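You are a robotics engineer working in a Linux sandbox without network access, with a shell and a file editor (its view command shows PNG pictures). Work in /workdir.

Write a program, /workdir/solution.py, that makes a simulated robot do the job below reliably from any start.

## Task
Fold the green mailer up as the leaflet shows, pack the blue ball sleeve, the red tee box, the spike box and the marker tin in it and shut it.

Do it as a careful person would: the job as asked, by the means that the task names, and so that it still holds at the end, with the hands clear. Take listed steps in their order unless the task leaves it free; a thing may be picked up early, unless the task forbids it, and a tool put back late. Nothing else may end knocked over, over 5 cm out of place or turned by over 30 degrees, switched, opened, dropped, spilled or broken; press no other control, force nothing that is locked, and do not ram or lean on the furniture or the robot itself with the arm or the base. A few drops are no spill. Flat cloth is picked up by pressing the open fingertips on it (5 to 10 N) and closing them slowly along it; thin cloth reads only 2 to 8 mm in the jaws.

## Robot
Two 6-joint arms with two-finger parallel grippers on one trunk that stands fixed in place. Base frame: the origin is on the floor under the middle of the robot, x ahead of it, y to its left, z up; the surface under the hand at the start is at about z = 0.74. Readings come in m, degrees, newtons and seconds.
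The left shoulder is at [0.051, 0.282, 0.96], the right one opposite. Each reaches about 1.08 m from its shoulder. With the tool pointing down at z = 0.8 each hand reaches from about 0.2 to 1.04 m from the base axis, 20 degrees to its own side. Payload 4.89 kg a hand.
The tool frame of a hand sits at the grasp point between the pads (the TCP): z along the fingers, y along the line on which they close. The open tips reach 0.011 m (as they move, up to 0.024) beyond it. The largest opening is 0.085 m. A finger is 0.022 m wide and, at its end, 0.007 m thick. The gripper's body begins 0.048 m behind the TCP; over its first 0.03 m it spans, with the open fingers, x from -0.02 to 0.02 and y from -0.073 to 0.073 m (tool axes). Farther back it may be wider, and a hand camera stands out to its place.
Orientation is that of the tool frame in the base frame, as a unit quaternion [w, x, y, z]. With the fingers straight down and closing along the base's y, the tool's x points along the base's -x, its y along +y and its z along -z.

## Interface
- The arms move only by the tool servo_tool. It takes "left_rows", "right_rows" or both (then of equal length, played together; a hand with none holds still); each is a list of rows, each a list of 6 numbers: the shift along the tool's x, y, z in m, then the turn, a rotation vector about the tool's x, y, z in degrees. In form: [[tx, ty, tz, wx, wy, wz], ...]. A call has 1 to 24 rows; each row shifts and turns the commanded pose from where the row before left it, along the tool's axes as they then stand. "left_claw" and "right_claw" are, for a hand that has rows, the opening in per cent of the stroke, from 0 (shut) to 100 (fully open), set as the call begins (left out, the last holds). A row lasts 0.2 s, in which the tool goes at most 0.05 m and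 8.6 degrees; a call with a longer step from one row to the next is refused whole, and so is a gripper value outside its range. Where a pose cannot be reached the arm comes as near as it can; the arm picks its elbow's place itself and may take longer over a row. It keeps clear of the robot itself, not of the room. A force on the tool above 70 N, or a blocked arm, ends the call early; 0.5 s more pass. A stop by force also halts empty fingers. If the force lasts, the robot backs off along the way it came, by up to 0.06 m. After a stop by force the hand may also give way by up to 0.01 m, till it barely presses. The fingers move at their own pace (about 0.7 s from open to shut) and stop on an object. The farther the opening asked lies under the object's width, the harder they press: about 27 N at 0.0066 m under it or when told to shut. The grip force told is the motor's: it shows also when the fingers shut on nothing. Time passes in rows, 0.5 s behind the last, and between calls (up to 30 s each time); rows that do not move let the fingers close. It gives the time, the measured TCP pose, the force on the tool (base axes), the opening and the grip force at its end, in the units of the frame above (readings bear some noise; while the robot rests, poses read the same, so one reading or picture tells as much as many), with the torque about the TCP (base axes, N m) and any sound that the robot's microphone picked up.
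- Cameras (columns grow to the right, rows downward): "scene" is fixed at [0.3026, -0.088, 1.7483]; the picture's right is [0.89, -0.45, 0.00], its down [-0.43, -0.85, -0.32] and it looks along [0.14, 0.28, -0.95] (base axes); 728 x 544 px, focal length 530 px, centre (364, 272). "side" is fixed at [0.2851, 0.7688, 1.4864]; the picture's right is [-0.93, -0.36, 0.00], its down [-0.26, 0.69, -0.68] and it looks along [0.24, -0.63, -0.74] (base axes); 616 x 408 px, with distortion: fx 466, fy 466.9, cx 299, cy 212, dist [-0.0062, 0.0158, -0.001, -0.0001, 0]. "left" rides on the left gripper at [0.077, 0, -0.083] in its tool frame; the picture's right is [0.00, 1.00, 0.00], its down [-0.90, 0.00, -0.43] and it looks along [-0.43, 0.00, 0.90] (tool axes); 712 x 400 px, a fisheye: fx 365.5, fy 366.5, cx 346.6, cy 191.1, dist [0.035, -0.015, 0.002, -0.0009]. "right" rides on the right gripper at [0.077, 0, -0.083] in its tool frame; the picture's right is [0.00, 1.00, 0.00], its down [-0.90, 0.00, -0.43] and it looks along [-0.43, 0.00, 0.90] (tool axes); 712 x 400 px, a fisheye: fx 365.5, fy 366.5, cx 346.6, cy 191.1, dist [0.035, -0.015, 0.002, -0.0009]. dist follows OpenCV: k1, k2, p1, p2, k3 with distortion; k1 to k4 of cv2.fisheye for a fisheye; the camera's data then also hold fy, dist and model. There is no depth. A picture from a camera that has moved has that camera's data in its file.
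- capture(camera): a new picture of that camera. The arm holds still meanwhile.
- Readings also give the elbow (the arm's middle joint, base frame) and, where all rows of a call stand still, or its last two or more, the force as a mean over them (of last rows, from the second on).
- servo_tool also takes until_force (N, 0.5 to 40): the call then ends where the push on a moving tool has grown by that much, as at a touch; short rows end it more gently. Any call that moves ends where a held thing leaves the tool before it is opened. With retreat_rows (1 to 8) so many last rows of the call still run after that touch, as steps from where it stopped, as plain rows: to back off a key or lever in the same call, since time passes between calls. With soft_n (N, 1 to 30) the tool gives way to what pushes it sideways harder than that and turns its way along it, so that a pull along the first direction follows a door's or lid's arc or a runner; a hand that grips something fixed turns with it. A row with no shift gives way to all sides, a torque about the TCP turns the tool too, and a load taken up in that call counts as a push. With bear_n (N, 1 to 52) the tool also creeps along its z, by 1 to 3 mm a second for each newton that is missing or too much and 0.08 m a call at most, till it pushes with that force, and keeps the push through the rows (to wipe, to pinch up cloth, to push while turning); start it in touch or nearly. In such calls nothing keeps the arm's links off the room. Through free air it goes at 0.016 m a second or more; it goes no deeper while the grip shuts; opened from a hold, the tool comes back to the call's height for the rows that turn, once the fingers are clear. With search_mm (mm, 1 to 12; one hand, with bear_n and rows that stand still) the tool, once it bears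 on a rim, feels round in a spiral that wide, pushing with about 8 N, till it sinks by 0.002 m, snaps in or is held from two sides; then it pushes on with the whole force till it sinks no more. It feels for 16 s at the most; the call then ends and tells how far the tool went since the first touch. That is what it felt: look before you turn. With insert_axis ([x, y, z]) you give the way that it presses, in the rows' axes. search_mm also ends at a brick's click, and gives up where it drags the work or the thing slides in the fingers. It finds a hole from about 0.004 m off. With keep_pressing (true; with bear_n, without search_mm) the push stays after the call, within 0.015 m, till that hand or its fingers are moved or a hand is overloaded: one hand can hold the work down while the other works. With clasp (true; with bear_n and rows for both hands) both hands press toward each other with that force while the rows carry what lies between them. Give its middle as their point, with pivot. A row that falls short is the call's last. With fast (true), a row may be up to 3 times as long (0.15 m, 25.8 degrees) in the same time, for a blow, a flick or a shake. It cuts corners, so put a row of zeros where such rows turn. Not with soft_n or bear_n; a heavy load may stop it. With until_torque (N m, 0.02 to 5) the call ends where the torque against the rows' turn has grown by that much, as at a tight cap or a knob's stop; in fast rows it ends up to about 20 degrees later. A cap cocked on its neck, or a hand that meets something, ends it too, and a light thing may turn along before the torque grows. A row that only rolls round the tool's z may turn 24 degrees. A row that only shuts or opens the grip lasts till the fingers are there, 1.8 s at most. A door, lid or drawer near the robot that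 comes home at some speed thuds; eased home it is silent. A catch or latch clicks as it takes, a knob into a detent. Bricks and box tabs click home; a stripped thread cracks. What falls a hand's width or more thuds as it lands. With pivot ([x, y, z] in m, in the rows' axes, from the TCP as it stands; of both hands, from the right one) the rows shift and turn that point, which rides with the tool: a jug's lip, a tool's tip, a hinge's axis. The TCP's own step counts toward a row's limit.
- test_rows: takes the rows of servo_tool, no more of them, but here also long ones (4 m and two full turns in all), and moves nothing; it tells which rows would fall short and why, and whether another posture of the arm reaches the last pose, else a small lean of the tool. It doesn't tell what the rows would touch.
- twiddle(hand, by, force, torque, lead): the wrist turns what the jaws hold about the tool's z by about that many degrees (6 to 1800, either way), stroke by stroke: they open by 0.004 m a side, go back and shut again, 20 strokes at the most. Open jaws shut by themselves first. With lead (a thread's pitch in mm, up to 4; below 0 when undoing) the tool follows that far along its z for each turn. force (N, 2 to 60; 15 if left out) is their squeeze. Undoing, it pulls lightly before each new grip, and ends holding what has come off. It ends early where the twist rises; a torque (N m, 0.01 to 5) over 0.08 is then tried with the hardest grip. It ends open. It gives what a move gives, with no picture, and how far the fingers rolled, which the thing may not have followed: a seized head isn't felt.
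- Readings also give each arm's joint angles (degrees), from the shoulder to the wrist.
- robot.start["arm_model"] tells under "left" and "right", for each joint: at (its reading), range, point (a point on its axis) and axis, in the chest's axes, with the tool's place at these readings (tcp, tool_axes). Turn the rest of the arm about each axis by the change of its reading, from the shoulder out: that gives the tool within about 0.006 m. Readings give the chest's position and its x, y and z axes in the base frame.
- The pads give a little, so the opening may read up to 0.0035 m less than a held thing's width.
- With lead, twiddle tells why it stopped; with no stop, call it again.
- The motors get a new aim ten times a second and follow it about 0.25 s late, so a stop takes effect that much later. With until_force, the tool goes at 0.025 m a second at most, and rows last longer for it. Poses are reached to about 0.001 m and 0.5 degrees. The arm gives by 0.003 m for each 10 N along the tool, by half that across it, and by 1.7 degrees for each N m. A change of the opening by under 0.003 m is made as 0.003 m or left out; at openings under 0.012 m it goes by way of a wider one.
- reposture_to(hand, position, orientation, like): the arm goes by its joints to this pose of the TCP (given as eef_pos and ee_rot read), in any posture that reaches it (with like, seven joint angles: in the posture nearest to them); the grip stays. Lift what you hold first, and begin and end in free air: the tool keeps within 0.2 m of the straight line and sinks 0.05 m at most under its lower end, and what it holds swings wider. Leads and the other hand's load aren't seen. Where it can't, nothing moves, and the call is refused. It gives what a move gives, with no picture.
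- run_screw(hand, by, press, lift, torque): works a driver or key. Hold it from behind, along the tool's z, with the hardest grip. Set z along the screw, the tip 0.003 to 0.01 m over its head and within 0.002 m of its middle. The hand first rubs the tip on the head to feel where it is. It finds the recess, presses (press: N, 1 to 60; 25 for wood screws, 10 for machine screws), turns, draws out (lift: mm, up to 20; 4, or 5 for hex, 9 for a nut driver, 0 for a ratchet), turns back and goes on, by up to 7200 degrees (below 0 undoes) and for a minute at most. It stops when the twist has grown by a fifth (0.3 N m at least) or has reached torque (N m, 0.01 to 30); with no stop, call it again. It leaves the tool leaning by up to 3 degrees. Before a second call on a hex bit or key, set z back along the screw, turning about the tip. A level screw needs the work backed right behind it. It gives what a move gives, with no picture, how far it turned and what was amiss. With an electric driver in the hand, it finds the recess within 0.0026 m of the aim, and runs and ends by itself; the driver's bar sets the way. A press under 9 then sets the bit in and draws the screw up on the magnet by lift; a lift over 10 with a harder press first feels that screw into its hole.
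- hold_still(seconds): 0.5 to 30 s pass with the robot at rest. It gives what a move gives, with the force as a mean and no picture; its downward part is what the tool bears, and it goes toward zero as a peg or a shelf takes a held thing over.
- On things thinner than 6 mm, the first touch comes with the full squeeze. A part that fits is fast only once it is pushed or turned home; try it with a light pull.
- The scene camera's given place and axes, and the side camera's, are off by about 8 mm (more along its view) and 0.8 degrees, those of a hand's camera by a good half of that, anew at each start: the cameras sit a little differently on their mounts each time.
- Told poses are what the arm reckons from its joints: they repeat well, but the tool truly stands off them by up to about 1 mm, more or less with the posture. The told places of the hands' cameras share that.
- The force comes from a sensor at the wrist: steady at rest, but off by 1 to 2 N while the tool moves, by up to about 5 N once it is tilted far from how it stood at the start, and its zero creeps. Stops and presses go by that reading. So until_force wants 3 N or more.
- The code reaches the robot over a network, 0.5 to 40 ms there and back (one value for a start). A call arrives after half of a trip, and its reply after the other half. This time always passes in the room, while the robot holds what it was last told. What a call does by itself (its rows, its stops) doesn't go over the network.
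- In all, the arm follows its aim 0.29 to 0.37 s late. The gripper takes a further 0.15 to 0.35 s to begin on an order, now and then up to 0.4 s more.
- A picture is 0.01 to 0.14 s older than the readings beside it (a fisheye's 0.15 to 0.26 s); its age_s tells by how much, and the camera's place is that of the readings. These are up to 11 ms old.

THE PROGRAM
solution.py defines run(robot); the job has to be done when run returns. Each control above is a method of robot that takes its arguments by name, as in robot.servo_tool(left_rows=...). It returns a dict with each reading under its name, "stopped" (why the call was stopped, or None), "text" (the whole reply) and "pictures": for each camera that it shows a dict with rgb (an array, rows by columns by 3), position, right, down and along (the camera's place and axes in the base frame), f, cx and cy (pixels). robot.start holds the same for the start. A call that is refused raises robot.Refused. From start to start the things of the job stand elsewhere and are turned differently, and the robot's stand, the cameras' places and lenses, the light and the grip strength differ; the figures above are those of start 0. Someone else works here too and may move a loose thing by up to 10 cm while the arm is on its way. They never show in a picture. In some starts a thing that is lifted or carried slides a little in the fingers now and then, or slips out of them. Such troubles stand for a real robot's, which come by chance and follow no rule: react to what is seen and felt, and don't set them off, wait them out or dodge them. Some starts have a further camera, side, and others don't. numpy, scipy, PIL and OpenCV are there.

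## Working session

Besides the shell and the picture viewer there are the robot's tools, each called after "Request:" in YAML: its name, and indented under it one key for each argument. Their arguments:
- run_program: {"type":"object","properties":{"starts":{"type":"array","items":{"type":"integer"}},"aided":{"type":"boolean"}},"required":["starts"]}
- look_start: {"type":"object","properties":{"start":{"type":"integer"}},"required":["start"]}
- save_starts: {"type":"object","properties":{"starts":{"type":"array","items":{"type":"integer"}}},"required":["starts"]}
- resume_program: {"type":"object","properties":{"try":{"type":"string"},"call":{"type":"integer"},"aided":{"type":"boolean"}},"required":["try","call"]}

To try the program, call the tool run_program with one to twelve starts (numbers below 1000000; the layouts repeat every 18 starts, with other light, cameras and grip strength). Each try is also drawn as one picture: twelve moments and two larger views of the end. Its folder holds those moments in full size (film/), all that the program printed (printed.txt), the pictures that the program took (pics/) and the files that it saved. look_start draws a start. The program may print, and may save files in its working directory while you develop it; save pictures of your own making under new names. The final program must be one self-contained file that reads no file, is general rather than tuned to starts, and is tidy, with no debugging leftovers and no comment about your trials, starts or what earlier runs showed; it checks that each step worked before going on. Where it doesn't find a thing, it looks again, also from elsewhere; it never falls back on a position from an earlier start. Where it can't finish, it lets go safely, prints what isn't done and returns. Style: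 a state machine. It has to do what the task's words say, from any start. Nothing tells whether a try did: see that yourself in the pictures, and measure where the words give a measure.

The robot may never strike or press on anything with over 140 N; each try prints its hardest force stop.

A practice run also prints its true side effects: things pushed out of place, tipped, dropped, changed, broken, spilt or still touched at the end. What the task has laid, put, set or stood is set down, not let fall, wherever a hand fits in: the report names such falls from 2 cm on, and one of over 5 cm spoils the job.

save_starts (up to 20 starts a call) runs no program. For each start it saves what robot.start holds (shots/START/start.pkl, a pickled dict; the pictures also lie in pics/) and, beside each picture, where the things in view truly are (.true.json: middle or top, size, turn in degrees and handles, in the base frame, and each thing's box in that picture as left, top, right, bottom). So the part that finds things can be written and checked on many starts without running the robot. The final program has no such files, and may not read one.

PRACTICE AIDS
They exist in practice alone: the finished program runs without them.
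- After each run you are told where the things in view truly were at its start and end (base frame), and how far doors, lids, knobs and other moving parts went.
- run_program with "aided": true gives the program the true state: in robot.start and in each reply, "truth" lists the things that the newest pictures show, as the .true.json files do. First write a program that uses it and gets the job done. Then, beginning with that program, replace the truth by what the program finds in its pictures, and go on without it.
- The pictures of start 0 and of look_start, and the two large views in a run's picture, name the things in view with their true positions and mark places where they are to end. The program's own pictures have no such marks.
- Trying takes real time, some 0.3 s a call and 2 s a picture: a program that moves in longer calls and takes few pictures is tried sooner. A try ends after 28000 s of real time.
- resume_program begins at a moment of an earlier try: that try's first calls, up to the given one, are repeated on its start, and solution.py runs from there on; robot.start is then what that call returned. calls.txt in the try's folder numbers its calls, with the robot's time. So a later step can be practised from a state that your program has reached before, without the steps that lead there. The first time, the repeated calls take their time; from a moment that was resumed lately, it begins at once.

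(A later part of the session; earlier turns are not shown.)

```bash
cd /workdir; wc -l src/*.py; cat src/p8*.py
```

```text
   94 src/p0_head.py
  111 src/p1_model.py
   64 src/p2_arms.py
  226 src/p3_vision.py
  180 src/p4_prizes.py
  149 src/p5_hands.py
  561 src/p6_steps.py
   87 src/p7_plan.py
  362 src/p8_job.py
 1834 total
# ------------------------------------------------------------------ the job

ASIDE = tip_at((480, 0, 330), attitude(0, 30, 0), FULL_OPENING)
ABOVE = tip_at((300, 0, 330), DOWN, FULL_OPENING)
OVERHEAD = tip_at((140, 0, 190), attitude(-80, 8, 0), FULL_OPENING)
CAMERAS = ("scene", "left", "right")
FROM_ASIDE = [(450, ASIDE, ("scene",))]
FROM_ABOVE = [(420, ABOVE, CAMERAS), (640, ABOVE, CAMERAS)]
PRIZES = (SLEEVE, SPIKES, TIN, TEES)
WELL_SEEN, SURE_MATCH = 0.55, 0.93
SLACK = 18  # the fingers open so much wider than the prize that they come down over


class Job(Folder):
    """Adds what takes eyes: finding things, choosing where to work, picking, and getting out of trouble."""

    def __init__(self, robot):
        super().__init__(robot)
        self.mounts, self.places, self.made, self.roomy, self.cramped = {}, {}, set(), set(), Counter()
        self.mailer, self.table, self.board, self.carried = Mailer(450, 35, -90), None, None, None

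    def views(self, cameras=CAMERAS):
        self.wait(0.5)
        tools = self.tools()
        for side in HAND:
            free = not self.holds[side] and np.linalg.norm(self.force(side)) < 4
            if free and np.linalg.norm((tools[side] - self.aims[side])[:3, 3]) > 2:
                self.aims[side] = tools[side]
        return [View(camera, self.robot.capture(camera=camera)["pictures"][camera], tools, self.mounts)
                for camera in cameras]

    def views_from(self, frame, tool, cameras=CAMERAS):
        """Pictures with both hands at that pose of a frame on the table."""
        self.follow({side: [frame @ mirrored(side, tool)] for side in HAND}, dict.fromkeys(HAND, FULL_OPENING))
        return self.views(cameras)

    def search(self, lookouts):
        """One view of the table after another; the hands move on only when another is wanted."""
        for distance, tool, cameras in lookouts:
            yield from self.views_from(on_table(distance, 35, -90), tool, cameras)

    def survey(self):
        """Find the flat blank, true the cameras up on it, and chart what else is on the table."""
        self.mounts.clear()
        aside = self.views_from(on_table(450, 35, -90), ASIDE)
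        for view in chain(aside[:1], self.search(FROM_ABOVE)):
            mailer, seen, _ = fit_mailer([view], search_mailer(view, Mailer(0, 0, 0), range(0, 360, 10)))
            if seen > WELL_SEEN:
                break
        self.require(seen > WELL_SEEN, "the mailer is not to be seen")
        self.frame = on_table(np.clip(mailer.x, 440, 650), mailer.y, -90)
        views = aside + self.views_from(self.frame, WATCH) + self.views_from(self.frame, OVERHEAD)
        mailer, _, _ = fit_mailer([view for view in views if view.camera != "scene"], mailer, reaches=(50, 30, 14))
        self.mailer, seen, _ = fit_mailer(views, mailer, cameras=CAMERAS, reaches=(30, 14, 8, 4, 3, 3))
        self.require(seen > 0.7, "the pictures of the mailer do not agree")
        self.frame = self.mailer.frame
        for view in chain(aside[:1], self.search(FROM_ABOVE)):
            if self.find_prizes(view, PRIZES):
                break
        self.require(self.places, "no prize is to be seen")
        self.table = Table(aside[0], self.mailer, [self.board, *self.places.values()])

    def outside(self, prize):
        u, v, _ = apply(inverse(self.frame), (prize.x, prize.y, 0))
        return abs(u) > HALF_WIDTH or abs(v) > HALF_DEPTH

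    def find_prizes(self, view, prizes):
        """Note the places of those prizes that the view shows outside the box; tells whether all are known now."""
        found = [find_thing([view], replace(prize, x=600, y=0), 500)
                 for prize in prizes if prize.name not in self.places]
        found = [prize for prize, match in found if match > SURE_MATCH and self.outside(prize)]
        if found and self.board is None:
            x, y = np.median([(prize.x, prize.y) for prize in found], axis=0)
            self.board, _ = find_thing([view], replace(BOARD, x=x, y=y), 120)
        self.places.update({prize.name: find_thing([view], prize, 12, self.board)[0] for prize in found})
        return all(prize.name in self.places for prize in prizes)

    def latched(self, hand):
        return self.fold(f"{hand} outer") > 82 and self.fold(f"{hand} rim") + self.fold(f"{hand} inner") > 160

    def loose_folds(self):
        """The folds that have been bent and that no latched wall fixes."""
        latched = [hand for hand in HAND.values() if self.latched(hand)]
        fixed = {"tilt", *latched, *(("front", "back") if latched else ())}
        return [name for name in self.mailer.folds if name.endswith("wing") or name.split()[0] not in fixed]

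    def sight(self, views, mailer, doubted):
        """The mailer as the views show it, starting from a guess in which the doubted folds may be far off."""
        doubts = {**dict.fromkeys(self.loose_folds(), 3), **dict.fromkeys(doubted, 12)}
        if "grip" in self.holds.values():
            doubts.update(x=0.01, y=0.01, yaw=0.01)
        mailer, _, _ = fit_mailer(views, mailer, doubts, reaches=(14, 8))
        mailer, seen, _ = fit_mailer(views, scan_folds(views, mailer, doubted), doubts)
        return replace(mailer, folds={name: min(angle, MOST_BENT) for name, angle in mailer.folds.items()}), seen

    def look(self, expected=None):
        """Bring the mailer's place and folds up to date; `expected` are the folds that should have changed."""
        expected = expected or {}
        guess = replace(self.mailer, folds={**self.mailer.folds, **expected})
        views = self.views()
        mailer, seen = self.sight(views, guess, expected)
        if seen < WELL_SEEN:
            other = search_mailer(views[0], guess, range(-40, 41, 8))
            mailer, seen = max((mailer, seen), self.sight(views, other, expected), key=lambda pair: pair[1])
        self.require(seen > 0.3, "the mailer is not to be seen")
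        self.mailer, self.frame = mailer, mailer.frame
        self.require(np.hypot(mailer.x - guess.x, mailer.y - guess.y) < 25, "the mailer has been moved")

    def ways_to_carry(self):
        if self.fold("front") > 75:
            return [methodcall("slide", side) for side in HAND if side == RIGHT or TEES.name not in self.made]
        flat = all(abs(self.fold(name)) < 10 for name in ("tilt", "back", "front"))
        return [methodcall("cage", corner) for corner in (-1, 1) if flat]

    def make_room(self, state):
        """Slide the mailer to where the arms have room for this state and the next, unless they have it already."""
        if state in self.roomy or self.table is None:
            return
        group = [state] if self.cramped[state] else FIRST_FOLDS if state in FIRST_FOLDS else LATER_STEPS
        group = [name for name in group if not STATES[name].done(self, name)]
        actions = [STATES[name].action for name in group]
        far_hands = HAND if "raise the back wall" in group else [LEFT]
        works = {hand: Rehearsal(actions, self.mailer.folds, hand) for hand in far_hands}
        for reluctance in (100, 400, 900):
            plans = [(np.inf, self.far_hand, None, None)]
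            for carry in self.ways_to_carry():
                carrying = Rehearsal([lambda hands: carry(hands, None)], self.mailer.folds)
                for hand, work in works.items():
                    there, here, goal = best_place(self.table, self.mailer, work, carrying, 30 * self.cramped[state])
                    handicap = 300 if hand == RIGHT else 0
                    plans += [(here + handicap - reluctance, hand, None, None), (there + handicap, hand, carry, goal)]
            _, self.far_hand, carry, goal = min(plans, key=lambda plan: plan[0])
            if carry is None:
                break
            carry(self, goal)
        self.roomy = set(group)

    def over(self, prize, height):
        """The pose for gripping the prize, with the fingertips at that height."""
        u, v, _ = apply(inverse(self.frame), (prize.x, prize.y, 0))
        camera = prize.yaw - self.mailer.yaw + PLACES[prize.name][1]
        camera = -90 if prize.is_round else wrapped(camera + 45, 180) - 45
        return tip_at((u, v, height), attitude(camera), grip_width(prize))

    def seek(self, prize, lookouts):
        """Look for the prize all over the table; tells whether it is seen from one of the lookouts."""
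        high = {side: [shifted(WATCH, dz=150)] for side in HAND}
        self.leave({side: [self.raised(side, 130)] for side in HAND})
        self.move(high)
        found = any(self.find_prizes(view, [prize]) for view in self.search(lookouts))
        self.leave(high)
        return found

    def shows(self, prize):
        """Whether the right hand's camera sees the prize at its place in the box."""
        _, camera, (u, v, floor) = PLACES[prize.name]
        self.go(RIGHT, [tip_at((u, -22, TRAVEL), attitude(camera), grip_width(prize))])
        x, y, _ = apply(self.frame, (u, v, 0))
        return coverage(self.views(["right"])[0], replace(prize, x=x, y=y, yaw=self.mailer.yaw, base=floor)) > 0.22

    def neighbours(self, prize, views):
        """The box, the board and the other prizes that are still outside the box."""
        things = [Thing("box", 2 * HALF_WIDTH + 8, 2 * HALF_DEPTH + 4, BACK, "green",
                        self.mailer.x, self.mailer.y, self.mailer.yaw), self.board]
        for name in sorted(self.places.keys() - self.made - {prize.name}):
            other, match = find_thing(views, self.places[name], 115, self.board)
            things.append(other if match > SURE_MATCH else self.places[name])
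        return [thing for thing in things if thing.base + thing.height > prize.base]

    def finger_room(self, prize, neighbours):
        """How far the open fingers stay from these things when they come down to grip the prize."""
        inner, height = (grip_width(prize) + SLACK) / 2, prize.base + prize.height - PLACES[prize.name][0]
        tips = apply(self.frame @ self.over(prize, height),
                     [(x, y, 0) for x in (-TIP_X, 0, TIP_X) for y in (-inner - 9, -inner, inner, inner + 9)])
        return min(thing.gap(tips) for thing in neighbours if thing.base + thing.height > height - 1)

    def drag_clear(self, prize, neighbours):
        """Drag the prize by its top to a near place where the fingers have room beside it."""
        def moved(shift):
            return replace(prize, x=prize.x + shift[0], y=prize.y + shift[1])

        def merit(shift):
            goal = moved(shift)
            gaps = [min(thing.gap(passing.corners(0)), passing.gap(thing.corners(0)))
                    for thing in neighbours for passing in (moved(shift / 2), goal)]
            overhang = self.board.gap([(goal.x, goal.y, 0)]) + 12 if prize.base else 0
            return (min(self.finger_room(goal, neighbours), 8) + min(*gaps, 0) - max(overhang, 0)
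                    - 0.1 * np.linalg.norm(shift))

        shift = max((far * heading(way) for far in range(10, 60, 8) for way in range(0, 360, 20)), key=merit)
        top = prize.base + prize.height
        start = self.over(prize, top)
        self.press(RIGHT, (*start[:2, 3], top), start[:3, :3], 0, 7)
        self.go(RIGHT, [shifted(self.aim(RIGHT), *shift @ self.frame[:2, :2])], step=6)
        self.go(RIGHT, [self.raised(RIGHT, TRAVEL)])
        self.places[prize.name] = moved(shift)

    def pick(self, prize):
        """Grip the prize where the pictures from right above it show it, and lift it."""
        last, width = self.places[prize.name], grip_width(prize)
        self.go(RIGHT, [self.raised(RIGHT, TRAVEL), past_lid(self.raised(RIGHT, TRAVEL)),
                        past_lid(self.over(last, TRAVEL))], width + SLACK)
        for looks_left in (3, 2, 1, 0):
            last = self.places.pop(prize.name)
            self.go(RIGHT, [self.over(last, TRAVEL)], width + SLACK)
            views = self.views(("scene", "right"))
            prize, match = find_thing(views, last, 115, self.board)
            self.require(match > SURE_MATCH, f"the {prize.name} is no longer there")
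            self.places[prize.name] = prize
            if np.hypot(prize.x - last.x, prize.y - last.y) < 10:
                neighbours = self.neighbours(prize, views)
                if self.finger_room(prize, neighbours) > 1.5 or not looks_left:
                    break
                self.drag_clear(prize, neighbours)
        top = prize.base + prize.height
        grip = self.over(prize, top - PLACES[prize.name][0])
        self.go(RIGHT, [self.over(prize, top + 25)])
        self.require(not self.go(RIGHT, [grip], step=10, until_force=6), f"the fingers land on the {prize.name}")
        self.grip(RIGHT, grip, width - 1, width - 8)
        self.carried = self.aims[RIGHT]
        self.go(RIGHT, [shifted(grip, dz=30), self.over(prize, TRAVEL)], step=40)

    def put(self, prize):
        super().put(prize)
        self.carried = None

    def pack(self, prize):
        if prize.name not in self.places and not self.seek(prize, FROM_ASIDE):
            if self.shows(prize):
                return
            self.require(self.seek(prize, FROM_ABOVE), f"the {prize.name} is not to be seen")
        super().pack(prize)

    def as_far_as_possible(self, side, tool, opening=None):
        with suppress(OutOfReach):
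            self.go(side, [tool], opening)

    def let_go(self):
        """Put back what the hand carries, free both hands and take them out beside the mailer."""
        if self.carried is not None and self.holds[RIGHT]:
            origin = inverse(self.frame) @ self.carried
            here, there = self.raised(RIGHT, TRAVEL), shifted(origin, dz=TRAVEL - origin[2, 3] + 20)
            self.go(RIGHT, [here, past_lid(here), past_lid(there), there], step=40)
            self.go(RIGHT, [shifted(origin, dz=-4)], step=10, until_force=4)
        self.carried = None
        for side in sorted(HAND, key=lambda side: self.holds[side] in SPOTS):
            if self.holds[side] == "grip" or 1.5 < self.opening(side) < 20:
                self.release(side, min(self.opening(side) + 22, FULL_OPENING))
            self.holds[side] = None
            if self.tip(side)[0] < 170 or self.tip(side)[2] < 150:
                self.as_far_as_possible(side, self.aim(side) @ pose(position=(0, 0, -45)))
                self.as_far_as_possible(side, self.raised(side, 280 if self.tip(side)[0] < 170 else 150))
                self.as_far_as_possible(side, shifted(self.aim(side), max(0, 205 - self.tip(side)[0])))
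            self.as_far_as_possible(side, WATCH, FULL_OPENING)

    def recover(self, state):
        """After a failed step: get clear and see how things stand."""
        self.made.discard(state)
        self.roomy.clear()
        if self.table is None:
            return
        doubted = {name: self.fold(name) for name in STATES[state].folds}
        for action in (self.let_go, self.let_go, lambda: self.look(doubted)):
            try:
                action()
            except Failed as trouble:
                print(f"while recovering: {trouble}")


def methodcall(name, *first):
    return lambda hands, *more: getattr(hands, name)(*first, *more)


@dataclass
class State:
    """An action, the folds that it bends, and the test that its result stands.

    With `once` the action has to have run to its end; `again` names the state to repeat when it fails.
    """
    action: object
    folds: tuple = ()
    test: object = None
    once: bool = False
    again: str = ""

    def done(self, job, name):
        return (name in job.made or not self.once) and (self.test is None or self.test(job))


def bent(**least):
    return lambda job: all(job.fold(name.replace("_", " ")) > angle for name, angle in least.items())


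def wall_states(side):
    hand = HAND[side]
    outer, rim, inner = folds = f"{hand} outer", f"{hand} rim", f"{hand} inner"
    lift, crease, latch = (f"{verb} the {hand} wall" for verb in ("lift", "crease", "latch"))

    def creased(job):
        return job.fold(outer) > 25 and job.fold(rim) + job.fold(inner) > 55

    return {lift: State(methodcall("lift_wall", side), folds, lambda job: sum(map(job.fold, folds)) > 8),
            crease: State(methodcall("crease_wall", side), folds, creased, once=True),
            latch: State(methodcall("latch_wall", side), folds, methodcall("latched", hand), again=crease)}


STATES = {
    "survey": State(methodcall("survey"), once=True),
    "crease the back": State(methodcall("crease_back"), ("tilt", "back", "front"),
                             lambda job: job.fold("tilt") + job.fold("back") > 12 and job.fold("front") > 15),
    "raise the front wall": State(methodcall("raise_front"), ("tilt", "back", "front"), bent(front=45), once=True),
    "raise the back wall": State(methodcall("raise_back"), ("tilt", "back", "lid", "tuck"), bent(back=45), once=True),
    **{f"fold the {hand} {wall} ear": State(methodcall("fold_ear", side, wall), (f"{hand} {wall} ear",),
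                                            bent(**{f"{hand} {wall} ear": 60}))
       for side, hand in HAND.items() for wall in ("back", "front")},
    "square the walls": State(methodcall("square_walls"), ("front", "back"), once=True),
    **wall_states(RIGHT),
    **wall_states(LEFT),
    "open the lid": State(methodcall("open_lid"), ("lid", "tuck"),
                          lambda job: job.fold("lid") < -10 or TEES.name in job.made and not 15 < job.fold("lid") < 78),
    SLEEVE.name: State(methodcall("pack", SLEEVE), once=True),
    "push the sleeve back": State(methodcall("push_sleeve"), once=True),
    SPIKES.name: State(methodcall("pack", SPIKES), once=True),
    "push the spike box aside": State(methodcall("push_spikes"), once=True),
    TIN.name: State(methodcall("pack", TIN), once=True),
    TEES.name: State(methodcall("pack", TEES), once=True),
    "push the tee box back": State(methodcall("push_tees"), once=True),
    **{f"fold the {hand} wing": State(methodcall("fold_wing", side), (f"{hand} wing",), bent(**{f"{hand} wing": 75}))
       for side, hand in reversed(HAND.items())},
    "shut the lid": State(methodcall("shut_lid"), ("lid", "tuck"), bent(lid=78)),
    "seat the lid": State(methodcall("seat_lid"), ("lid",), bent(lid=84), once=True),
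}
FIRST_FOLDS, LATER_STEPS = list(STATES)[1:4], list(STATES)[4:]
ATTEMPTS = 6


def work(job):
    """The state machine: the next state is always the first one whose result does not stand."""
    attempts = dict.fromkeys(STATES, 0)
    while waiting := [name for name, state in STATES.items() if not state.done(job, name)]:
        name = waiting[0]
        attempts[name] += 1
        if attempts[name] > ATTEMPTS:
            job.recover(name)
            print("Not done:", "; ".join(waiting))
            return
        try:
            job.make_room(name)
            STATES[name].action(job)
            job.made.add(name)
            job.require(STATES[name].done(job, name), "it did not hold")
        except Failed as trouble:
            print(f"{name}: {trouble}")
            job.cramped[name] += isinstance(trouble, OutOfReach)
            job.recover(name)
            if not STATES[name].done(job, name):
                job.made.discard(STATES[name].again)
    print("The mailer is folded, packed and shut.")


def run(robot):
    work(Job(robot))
```

```bash
cd /workdir; cat src/p5*.py; sed -n 1,330p src/p6*.py
```

```text
# ------------------------------------------------------------------ moving the hands

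FULL_OPENING = 85.0
FINGER_ROWS = 5  # so many rows pass at a path's first pose while the fingers open or close


def mirrored(side, tool):
    return tool if side == RIGHT else np.diag([-1.0, 1, 1, 1]) @ tool @ np.diag([1.0, -1, 1, 1])


def in_steps(starts, paths, step):
    """Both hands' paths cut into rows of at most `step` mm and 8 degrees: a list of {side: pose}."""
    rows, last = [], {side: starts[side] for side in paths}
    for index in range(max(map(len, paths.values()))):
        goal = {side: path[min(index, len(path) - 1)] for side, path in paths.items()}
        count = int(max(max(np.linalg.norm(goal[side][:3, 3] - last[side][:3, 3]) / step,
                            np.degrees(np.linalg.norm(turn_between(last[side], goal[side]))) / 8)
                        for side in paths) - 1e-6) + 1
        rows += [{side: blend(last[side], goal[side], k / count) for side in paths} for k in range(1, count + 1)]
        last = goal
    return rows


class Hands:
    """Moves the hands along paths that are given in a frame on the table, each for its own side."""

    def __init__(self, robot):
        self.robot, self.reading = robot, robot.start
        self.frame = np.eye(4)
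        self.aims = self.tools()
        self.holds, self.clicks = {LEFT: None, RIGHT: None}, 0

    def tools(self):
        return {side: pose(Rotation.from_quat(np.roll(self.reading[f"{hand}_ee_rot"], -1)).as_matrix(),
                           1000 * np.array(self.reading[f"{hand}_eef_pos"])) for side, hand in HAND.items()}

    def opening(self, side):
        return 1000 * self.reading[f"{HAND[side]}_gripper_width"]

    def force(self, side):
        return self.reading[f"{HAND[side]}_contact_force"] @ self.frame[:3, :3] * (side, 1, 1)

    def aim(self, side):
        return mirrored(side, inverse(self.frame) @ self.aims[side])

    def tip(self, side):
        tool = mirrored(side, inverse(self.frame) @ self.tools()[side])
        return apply(tool, (0, 0, tip_reach(self.opening(side))))

    def require(self, condition, trouble):
        if not condition:
            raise Failed(trouble)

    def wait(self, seconds):
        self.reading = self.robot.hold_still(seconds=float(max(seconds, 0.5)))

    def play(self, rows, openings, options):
        """One call of the robot; gives the row in which it stopped short, if it did."""
        arguments = {f"{HAND[side]}_claw": 100 * opening / FULL_OPENING for side, opening in openings.items()}
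        for side in rows[0]:
            poses = [self.aims[side]] + [row[side] for row in rows]
            arguments[f"{HAND[side]}_rows"] = [
                [*map(float, (inverse(a) @ b)[:3, 3] / 1000), *map(float, np.degrees(turn_between(a, b)))]
                for a, b in zip(poses, poses[1:])]
        self.reading = self.robot.servo_tool(**arguments, **options)
        self.clicks += self.reading["text"].partition("heard:")[2].count("click")
        if "out of reach" in self.reading["text"]:
            self.aims = {**self.aims, **{side: self.tools()[side] for side in rows[0]}}
            raise OutOfReach("a pose is out of reach")
        if not self.reading["stopped"]:
            self.aims = {**self.aims, **rows[-1]}
            return None
        self.aims = self.tools()
        row = re.search(r"row (\d+)", self.reading["stopped"])
        return int(row.group(1)) if row else 1

    def follow(self, paths, openings, step=49, rest=0, **options):
        """Follow paths in the base frame; tells whether a touch ended them."""
        if any(abs(opening - self.opening(side)) > 20 and len(paths[side]) > 1 for side, opening in openings.items()):
            paths = {side: path[:1] * FINGER_ROWS + path[1:] for side, path in paths.items()}
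        rows = in_steps(self.aims, paths, step)
        rows += rows[-1:] * rest
        for attempt in range(20):
            idle = {side: [aim] for side, aim in self.aims.items() if side not in paths and self.holds[side]}
            stop = self.play(rows[:24], openings, options)
            if stop is None:
                rows, openings = rows[24:], {}
                if not rows:
                    return False
                continue
            reason = self.reading["stopped"]
            if "as much as was asked" in reason:
                return True
            # Card that springs off an open finger counts as a held thing leaving the tool,
            # and its jolt can pass for an overload of the hand that holds the mailer down.
            jolt = attempt == 0 and any(f"({HAND[side]} hand)" in reason and self.holds[side] == "inside"
                                        and np.linalg.norm(self.force(side)) < 30 for side in idle)
            self.require(jolt or "held thing" in reason, reason)
            for side in paths:
                if self.holds[side] == "grip":
                    self.holds[side] = None
                    raise Failed("the grip slipped")
            if idle:
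                self.follow(idle, {})
            rows = in_steps(self.aims, {side: [row[side] for row in rows[stop - 1:]] for side in paths}, step)
        raise Failed("a move keeps stopping")

    def move(self, paths, openings=None, **options):
        return self.follow({side: [self.frame @ mirrored(side, tool) for tool in path] for side, path in paths.items()},
                           openings or {}, **options)

    def go(self, side, path, opening=None, **options):
        return self.move({side: path}, None if opening is None else {side: opening}, **options)

    def settle(self, side, tool, heights):
        """Come down on the pose by these heights, and take out what the free arm stands off its aim."""
        for height in heights:
            self.aims[side] = blend(self.aims[side], self.tools()[side], 0.55)
            self.go(side, [shifted(tool, dz=height)])

    def raised(self, side, height):
        """The hand's pose, moved straight up till its fingertips are at least that high."""
        return shifted(self.aim(side), dz=max(0, height - self.tip(side)[2]))

    def grip(self, side, tool, width, opening=0.0):
        """Go to the pose while the fingers close on something that should be `width` thick."""
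        self.go(side, [tool], opening, rest=4)
        self.require(abs(self.opening(side) - width) < 1.4 + 0.08 * width,
                     f"the fingers closed to {self.opening(side):.1f} mm in place of {width:.0f}")
        self.holds[side] = "grip"

    def release(self, side, opening):
        self.holds[side] = None
        self.go(side, [self.aim(side)], opening, rest=3)

    def press(self, side, point, rotation, opening, force):
        """Come down on the point till the fingertips press with that force."""
        touch = shifted(tip_at(point, rotation, opening), dz=tip_support(rotation, (0, 0, 1), opening))
        self.go(side, [shifted(touch, dz=25), shifted(touch, dz=4)], opening)
        idle, depth = self.force(side)[2], force / 3
        for _ in range(4):
            self.go(side, [shifted(touch, dz=-depth)], step=4, rest=1)
            missing = force - (self.force(side)[2] - idle)
            if missing < 2.5:
                break
            depth += min(missing / 2.8, 4)
        self.require(-20 < missing < 5, "the fingers met no firm surface where they expected one")


# ------------------------------------------------------------------ poses on the mailer

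DOWN = attitude(0)
SKIM = 1.0  # the height of a fingertip that clears the table and still meets the edge of flat card
TRAVEL = 118  # the height of the fingertips at which a carried prize clears the walls
WATCH = tip_at((205, -15, 180), attitude(0, 26, 0), FULL_OPENING)

# Where a hand holds the mailer down: (u, v), attitude, opening, force.
SPOTS = {"back wall": ((20, 94), attitude(0, 22, 40), 0, 22),
         "flap": ((195, 0), attitude(0, 10, 0), FULL_OPENING, 23),
         "inside": ((40, -1), attitude(-45, 12, -45), 0, 20)}

# The hand's lean, the way it leans and its camera's side, by the angle of the flap that it pushes.
EAR_HAND = {"back": [(-38, 40, 15, 0), (-15, 40, 0, 0), (10, 36, -10, -15), (35, 30, -30, -35),
                     (60, 24, -50, -60), (90, 20, -60, -80), (160, 20, -65, -90)],
            "front": [(-38, 10, 0, -45), (90, 12, 0, -60), (160, 20, 25, -90)]}
WING_HAND = [(-12, 35, 55, 0), (20, 32, 40, -5), (45, 28, 25, -15), (70, 25, 5, -30),
             (95, 25, -15, -40), (120, 30, -30, -45), (140, 40, -35, -45), (165, 50, -40, -45)]

# prize: (how deep it is gripped, the camera's side, where it is set down: u, v, z).
# The sleeve is set down in the middle, where the gripper clears the walls, and pushed back from there.
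PLACES = {SLEEVE.name: (18, 0, (0, -3, CARD)), SPIKES.name: (19, -90, (-14, -19, CARD)),
          TIN.name: (15, -90, (26, -21, CARD)), TEES.name: (15, 0, (-34, -20, CARD + SPIKES.height))}


def grip_width(prize):
    return prize.length if PLACES[prize.name][1] else prize.width


def past_lid(tool):
    """The pose moved out to where a carried prize clears the open lid's wing."""
    return shifted(tool, max(0, 240 - tool[0, 3]))


def edge_pose(hinge, azimuth, point, lean=0.0):
    """Shut fingers outside a flap, with their inner bottom edge at (outward, up) from its hinge."""
    place = hinge + point[0] * heading(azimuth)
    return tip_at((*place, point[1]), attitude(azimuth, lean, azimuth), at=(-TIP_X, 0))


def flap_pose(folds, name, point, gap, lean, toward, camera):
    """Shut fingers whose tip stands `gap` off a flap's outer face, at that point of the flat blank."""
    frame, rotation = panel_frames(folds)[name], attitude(camera, lean, toward)
    return tip_at(apply(frame, (*point, -CARD / 2 - gap - tip_support(rotation, frame[:3, 2]))), rotation)


def in_notch(corner, gap, height):
    """Shut fingers in the notch between a flat side wall and the ear behind (1) or before (-1) it."""
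    return tip_at((149 + TIP_X + gap, corner * (57.5 + TIP_Y + gap), height), DOWN)


def rolled(angle):
    """A turn of the tool about its closing line that leans the wrist toward the camera's side."""
    return pose(turn((0, 1, 0), -angle))


def end_grip(u, azimuth, lengths, angles, depth=6.0):
    """Fingers astride the last panel of a chain that starts at the back crease."""
    (out, up), slope = along_chain(lengths, angles, sum(lengths) - depth)
    return pose(attitude(0, 90 - slope, azimuth), (u, HALF_DEPTH + out * np.sign(azimuth), up))


def tuck_grip(u, back, lid, tuck, depth=5.0):
    return end_grip(u, 90, (BACK, LID, TUCK), (back, lid, tuck), depth)


def on_inner_wall(outer, rim, inner, along, gap=0.0):
    """(u, z) of a point that stands `gap` off the inner side wall's outer face."""
    point, _ = along_chain((OUTER, RIM, INNER), (outer, rim, inner), OUTER + RIM + along, CARD / 2 + gap)
    return point + (HALF_WIDTH, 0)


def astride(inner_tip, lean, opening):
    """Open fingers across a side wall, with the inner one's pad at (u, z)."""
    u, z = inner_tip + opening / 2 * heading(-lean)
    return tip_at((u, 0, z), attitude(-90, lean, 0), opening)


# ------------------------------------------------------------------ the folding and packing

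class Folder(Hands):
    """The steps of the job. Creases spring back, so each flap is bent well past its place and kept there."""

    far_hand = LEFT

    def fold(self, name):
        return self.mailer.folds.get(name, 0.0)

    def look(self, expected=None):
        raise NotImplementedError

    def leave(self, paths):
        """Leave by these paths for the places beside the mailer from which the hands' cameras see it."""
        self.holds.update(dict.fromkeys(paths))
        self.move(paths)
        with suppress(OutOfReach):
            self.move({side: [WATCH] for side in paths}, dict.fromkeys(paths, FULL_OPENING))

    def carry(self, goal):
        """Move both hands, and the mailer that they hold, to the goal's place."""
        shifts = [blend(self.frame, goal.frame, k / 4) @ inverse(self.frame) for k in range(1, 5)]
        self.mailer, self.frame = replace(goal, folds=self.mailer.folds), goal.frame
        self.follow({side: [shift @ aim for shift in shifts] for side, aim in self.aims.items()}, {}, step=9)

    def hover(self, spot, height):
        place, rotation, opening, _ = SPOTS[spot]
        return tip_at((*place, height), rotation, opening)

    def lift_off(self, side):
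        """Stop holding the mailer down; the fingers may move only once they are off the card."""
        if self.holds[side] in SPOTS:
            self.holds[side] = None
            self.go(side, [self.raised(side, 30) @ pose(position=(0, 0, -15))])

    def hold(self, side, spot, by=()):
        """Hold the mailer down at that spot, unless the hand does so already."""
        if self.holds[side] != spot:
            place, rotation, opening, force = SPOTS[spot]
            self.lift_off(side)
            self.go(side, [self.raised(side, 60), *by, self.hover(spot, 100)], opening)
            self.press(side, (*place, CARD), rotation, opening, force)
            self.holds[side] = spot
            crease = self.fold("tilt") + self.fold("back")
            self.mailer.folds.update({"tilt": 0, "back": 0, "tilt" if spot == "back wall" else "back": crease})

    def nick(self, side, hinge, azimuth, length):
        """Lift a flap that lies flat by its cut edge, till its crease takes a set.

        The open fingers press against the edge and raise it a little. One keeps it there while the
        other steps down and takes over, so that the edge cannot slip off under the tips.
        """
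        opening = 58
        spacing, little = opening / 2 + TIP_Y, np.degrees(12 / length)

        def at(out, up, yaw=0, roll=0):
            rotation = turn((0, 0, 1), yaw) @ turn((*heading(azimuth), 0), roll) @ attitude(azimuth, -2, azimuth)
            place = hinge + (out + spacing * abs(heading(yaw)[1])) * heading(azimuth)
            return tip_at((*place, up + spacing * heading(roll)[1]), rotation, opening, at=(-TIP_X, 0))

        def pushing():
            return (self.force(side) - idle)[:2] @ heading(azimuth)

        def lifted(angle, yaw=2.2, roll=-5.5):
            radius = length - 2.4 - 1.2 * min(angle / little, 1)
            return at(*((reach + 2.4 - length, SKIM) + radius * heading(angle)), yaw, roll)

        self.go(side, [at(length + 10, 30), at(length + 10, 7)], opening)
        self.settle(side, at(length + 7, SKIM), (4, 2, 1, 0))
        idle, reach = self.force(side), length - 0.5
        self.go(side, [at(reach, SKIM)], step=3)
        for _ in range(5):
            if pushing() > 7:
                break
            reach -= min(2.5, (9 - pushing()) / 3.5)
            self.go(side, [at(reach, SKIM)])
        self.require(pushing() > 5, "the fingers find no edge")
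        self.go(side, sweep(lifted, [(0, 0, 0), (little, 0, 0)], 3))
        self.go(side, sweep(lifted, [(little, 0, 0), (little, -2.2, 0), (little, -2.2, -5.5)], 3))
        self.go(side, sweep(lifted, [(little, -2.2, -5.5), (little, 0, -5.5), (little, 2.2, -5.5)], 3)
                + sweep(lifted, [little, 25], 6))
        self.require(pushing() > 2, "the edge slips off the fingers")
        out, up = (length + 17) * heading(53)
        self.go(side, sweep(lifted, [25, 58], 10) + [at(out, up), at(length + 14, up)])

    def scoop(self, side, u, azimuth, length, keys, roll=0.0):
        """Raise the edge of panels that hang on the back crease with the far one of the open fingers."""
        opening, way = 64, np.sign(azimuth)

        def under(angle, lean, depth):
            (out, up), _ = along_chain([length], [angle], off=CARD / 2)
            return tip_at((u, HALF_DEPTH + way * out, up), attitude(0, lean, azimuth), opening,
                          at=(0, -way * opening / 2)) @ pose(position=(0, 0, depth)) @ rolled(roll)

        beside = shifted(under(*keys[0]), dv=10 * way)
        self.go(side, [shifted(beside, dz=80), beside, under(*keys[0])], opening)
        self.go(side, sweep(under, keys, 5))

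    def cage(self, corner, goal):
        """Slide the flat blank between two fingers that stand in opposite notches of its outline."""
        def fingers(*stations):
            return {side: [in_notch(side * corner, gap, z) for gap, z in stations] for side in HAND}

        self.move(fingers((7, 80)), dict.fromkeys(HAND, 0))
        self.look()
        self.move(fingers((7, 80), (7, 7)))
        for side, (notch,) in fingers((7, SKIM)).items():
            self.settle(side, notch, (3, 1.5, 0.5))
        self.move(fingers((1.2, SKIM + 0.5)))
        self.carry(goal)
        self.move(fingers((7, SKIM + 1), (7, 80)))
        self.look()

    def slide(self, side, goal):
        """Slide the mailer by its front wall. Till the back wall stands, the floor can rock about its crease."""
        rocking = ("tilt", "back") if self.fold("back") < 45 else ()
        self.leave({each: [self.raised(each, 100)] for each in HAND})
        self.look({name: self.fold(name) for name in rocking})
        wall = end_grip(25, -90, (2 * HALF_DEPTH, FRONT), (self.fold("tilt"), 90), 7)
        self.go(side, [shifted(wall, 120, -20, 80), shifted(wall, dz=80), wall], 38)
        self.grip(side, wall, CARD)
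        self.carry(goal)
        self.release(side, 30)
        self.leave({side: [shifted(wall, dz=80), shifted(wall, 120, -20, 80)]})
        self.look({name: self.fold(name) for name in rocking})

    def crease_back(self):
        """Bend the back crease from the front, where little force is needed, and stand the front wall up."""
        def grip(tilt, front):
            return end_grip(25, -90, (2 * HALF_DEPTH, FRONT), (tilt, front), 7)

        hinge, length = (15, HALF_DEPTH), 2 * HALF_DEPTH + FRONT
        self.move({RIGHT: [self.hover("back wall", 100)], LEFT: [edge_pose(hinge, -90, (length + 10, 70))]},
                  dict.fromkeys(HAND, 0))
        self.hold(RIGHT, "back wall")
        self.look()
        if self.fold("tilt") < 9:
            self.nick(LEFT, hinge, -90, length)
        self.scoop(LEFT, 25, -90, length, [(8, 10, 12), (25, 20, 20), (66, 20, 27)])
        self.grip(LEFT, grip(70, 0), CARD)
        self.wait(2)
        self.go(LEFT, sweep(grip, [(70, 0), (34, 56)], 6))
        self.holds[RIGHT] = None
        self.go(RIGHT, [shifted(self.aim(RIGHT), 30, 10, 40), shifted(self.aim(RIGHT), 110, -20, 130)])
        self.go(LEFT, sweep(grip, [(34, 56), (0, 90)], 5))
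        self.hold(RIGHT, "flap")
        self.release(LEFT, 64)
        self.leave({LEFT: [shifted(self.aim(LEFT), dv=-22), shifted(self.aim(LEFT), 0, -22, 70)]})
        self.look({"tilt": 0, "back": 26, "front": 42})

    def raise_front(self):
        def by_edge(angle, drop):
            return edge_pose(hinge, -90, along_chain([FRONT], [angle], off=CARD / 2)[0] - (0, drop))

        def by_face(angle, along, lean=0):
            return edge_pose(hinge, -90, along_chain([FRONT], [angle], along, CARD / 2)[0], lean)

        hinge = (-25, -HALF_DEPTH)
        self.hold(RIGHT, "flap")
        self.go(LEFT, [edge_pose(hinge, -90, (74, 100)), edge_pose(hinge, -90, (70, 14))]
                + sweep(by_edge, [(25, 16), (90, 14)], 5), 0)
        self.go(LEFT, sweep(by_face, [(90, 51), (125, 52), (157, 53)], 6))
        self.wait(9)
        path = sweep(by_face, [(157, 53, 0), (80, 56, 5)], 6)
        self.go(LEFT, path)
        self.leave({LEFT: [shifted(path[-1], 0, -10, 80)]})
        self.look({"front": 90, "left front ear": -20, "right front ear": -20})
        self.require(self.fold("front") > 75, "the front wall springs back")

    def raise_back(self):
        """Swing the back wall over by the tuck flap, and press it down with the other hand."""
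        def tuck(back, lid, flap, depth=5):
            return tuck_grip(10, back, lid, flap, depth) @ rolled(roll)

        def on_wall(angle, gap):
            (out, up), _ = along_chain([BACK], [angle], 52, CARD / 2 + gap)
            return tip_at((55, HALF_DEPTH + out, up), attitude(0, 15, 0), at=(-TIP_X, TIP_Y))

        side, roll = self.far_hand, 20 if self.far_hand == RIGHT else 0
        self.hold(-side, "flap")
        if self.holds[side]:
            self.leave({side: [self.raised(side, 100)]})
        start = np.clip(self.fold("back") - 7, 10, 70)
        self.scoop(side, 10, 90, BACK + LID + TUCK, [(start, 10, 14), ((start + 84) / 2, 10, 17), (84, 4, 29)], roll)
        self.grip(side, tuck(88, 1, 1), CARD)
        self.go(side, sweep(tuck, [(88, 1, 1), (105, 6, -16), (138, 6, -39)], 4))
        above = shifted(on_wall(135, 0), dz=70)
        self.lift_off(-side)
        self.go(-side, [self.hover("flap", 120), above, on_wall(135, 8)], 0)
        self.move({-side: sweep(on_wall, [(135, 8), (156, 0)], 5),
                   side: sweep(tuck, [(138, 6, -39), (149, -26, -33)], 5)})
        self.wait(9)
        self.move({-side: sweep(on_wall, [(156, 0), (135, 8)], 3) + [above],
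                   side: sweep(tuck, [(149, -26, -33), (135, 3, -33)], 3)})
        self.hold(-side, "flap", [self.hover("flap", 120)])
        self.go(side, sweep(tuck, [(135, 3, -33), (92, 8, 12), (92, 0, -2)], 4))
        self.release(side, 50)
        self.leave({side: [tuck(92, 0, -2, -40), shifted(tuck(92, 0, -2, -40), 180)]})
        self.look({"back": 88, "lid": 0, "left back ear": -12, "right back ear": -12})
        self.require(self.fold("back") > 72, "the back wall springs back")

    def turn_flap(self, side, at, start, entry, leave):
        """Sweep a flap round its crease from outside, keep it overbent, and let it come back."""
        before = shifted(at(start, 10), *entry)
        self.go(side, [shifted(before, 20, 0, 60), before, at(start, 10)], 0)
        self.go(side, sweep(at, [(start, 0), (159, 0)], 16))
        self.wait(8)
        path = sweep(at, [(159, 0), (88, 6)], 5)
        self.go(side, path + [shifted(path[-1], *leave)])
        self.leave({side: [self.raised(side, 120)]})

    def fold_ear(self, side, wall):
        def at(angle, gap):
            return flap_pose({wall: min(self.fold(wall), 92), f"right {wall} ear": angle}, f"right {wall} ear",
                             (137.5, 84.5 if wall == "back" else -84.5), gap, *lookup(EAR_HAND[wall], angle))

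        if self.holds[side]:
            self.leave({side: [self.raised(side, 100)]})
        self.hold(-side, "flap")
        self.turn_flap(side, at, -34 if wall == "back" else -44, (30, 0, 25), (35, 0, 0))
        self.look({f"{HAND[side]} {wall} ear": 91})

    def square_walls(self):
        """Push the front and back walls upright again after the ears have eased them outward."""
        def at(*points):
            return [tip_at(point, DOWN) for point in points]

        def behind(u, angle):
            out, up = 212 * heading(angle)
            return tip_at((u, HALF_DEPTH + TIP_Y + out, up), attitude(0, 20, 0))

        start = self.fold("back") + 0.7 * self.fold("lid") - 12
        self.hold(LEFT, "flap")
        self.go(RIGHT, at((20, -102, 110), (20, -102, 52)), 0)
        self.go(RIGHT, at((20, -62.5, 52)), step=8, rest=1)
        self.go(RIGHT, at((20, -95, 52), (20, -100, 110)) + [behind(205, 115), behind(205, start), behind(60, start)])
        self.go(RIGHT, sweep(behind, [(60, start), (60, 98)], 10), rest=2)
        self.go(RIGHT, [behind(60, 85), behind(60, 70), behind(205, 70)])
        self.leave({RIGHT: [self.aim(RIGHT)], LEFT: [self.hover("flap", 100)]})
        self.look({"front": 90, "back": 88})
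        self.require(min(self.fold("front"), self.fold("back")) > 78, "a wall leans outward")

    def grip_wall(self):
        """Hold the box by its latched right wall."""
        if self.holds[RIGHT] != "grip":
            wall = tip_at((97.3, 0, 35), attitude(-90), 9)
            self.go(RIGHT, [shifted(wall, dz=70), wall], 32)
            self.grip(RIGHT, wall, 9.6)

    def hold_for_wall(self, side):
        if side == LEFT:
```

```bash
cd /workdir; sed -n 245,340p runs/081_start250/calls.txt | cut -c1-220; cat dev/mk.sh dev/final.sh
```

```text
245 380.5 s servo_tool
246 381.3 s servo_tool
247 383.8 s hold_still
248 385.6 s servo_tool
249 386.7 s servo_tool
250 387.7 s hold_still
251 387.7 s capture
252 387.8 s capture
253 387.9 s capture
254 393.7 s servo_tool
255 396.1 s servo_tool
256 397.1 s servo_tool
257 398.2 s servo_tool
258 399.8 s servo_tool
259 401.2 s servo_tool
260 402.6 s servo_tool
261 404.7 s servo_tool
262 406.5 s servo_tool
263 407.9 s servo_tool
264 410.4 s servo_tool
265 412.2 s servo_tool
266 413.6 s servo_tool
267 415.5 s servo_tool
268 418.1 s servo_tool
269 420.2 s servo_tool
270 421.8 s servo_tool
271 423.2 s servo_tool
272 425.9 s servo_tool
273 426.7 s servo_tool
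274 428.1 s servo_tool
275 429.4 s servo_tool
276 432.4 s servo_tool
277 433.2 s servo_tool
278 434.8 s servo_tool
279 436.3 s servo_tool
280 438.1 s servo_tool
281 438.9 s servo_tool
282 439.8 s servo_tool
283 440.8 s hold_still
284 440.8 s capture
285 440.9 s capture
286 440.9 s capture
287 449.9 s servo_tool
288 451.1 s servo_tool
289 452.5 s servo_tool
290 453.6 s servo_tool
291 456.2 s servo_tool
292 459.4 s servo_tool
293 463.6 s servo_tool
294 465.5 s servo_tool
295 469.5 s servo_tool
296 472.0 s hold_still
297 474.0 s servo_tool
298 475.0 s servo_tool
299 476.1 s hold_still
300 476.1 s capture
301 476.1 s capture
302 476.2 s capture
303 481.9 s servo_tool
304 484.4 s servo_tool
305 486.0 s servo_tool
306 487.1 s servo_tool
307 488.8 s servo_tool
308 490.2 s servo_tool
309 491.6 s servo_tool
310 493.1 s servo_tool
311 494.3 s servo_tool
312 495.7 s servo_tool
313 497.6 s servo_tool
314 499.4 s servo_tool
315 500.8 s servo_tool
316 502.6 s servo_tool
317 505.3 s servo_tool
318 507.3 s servo_tool
319 509.0 s servo_tool
320 510.4 s servo_tool
321 511.2 s servo_tool
322 513.5 s servo_tool
323 514.7 s servo_tool
324 517.7 s servo_tool
325 518.6 s servo_tool
326 520.2 s servo_tool
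327 522.5 s servo_tool
328 524.3 s servo_tool
329 525.1 s servo_tool
330 526.0 s servo_tool
331 527.0 s hold_still
332 527.0 s capture
333 527.1 s capture
334 527.1 s capture
335 535.6 s servo_tool
336 536.8 s servo_tool
337 538.2 s servo_tool
338 539.2 s servo_tool
339 542.0 s servo_tool
340 545.2 s servo_tool
#!/bin/bash
# usage: mk.sh "TRUTH=1; STOP='x'" [extra files]
cd /workdir; o="$1"; shift
cat src/p[0-8]*.py dev/shim.py > solution.py; echo "TRUTH=0; STOP=None; MAXFAIL=99; RESUME=None; DUMP_PUT=0" >> solution.py; echo "$o" >> solution.py
for f in "$@"; do cat $f >> solution.py; done
python3 -m py_compile solution.py
#!/bin/bash
cd /workdir; cat src/p[0-8]*.py > solution.py; python3 -m py_compile solution.py; md5sum solution.py; wc solution.py
```

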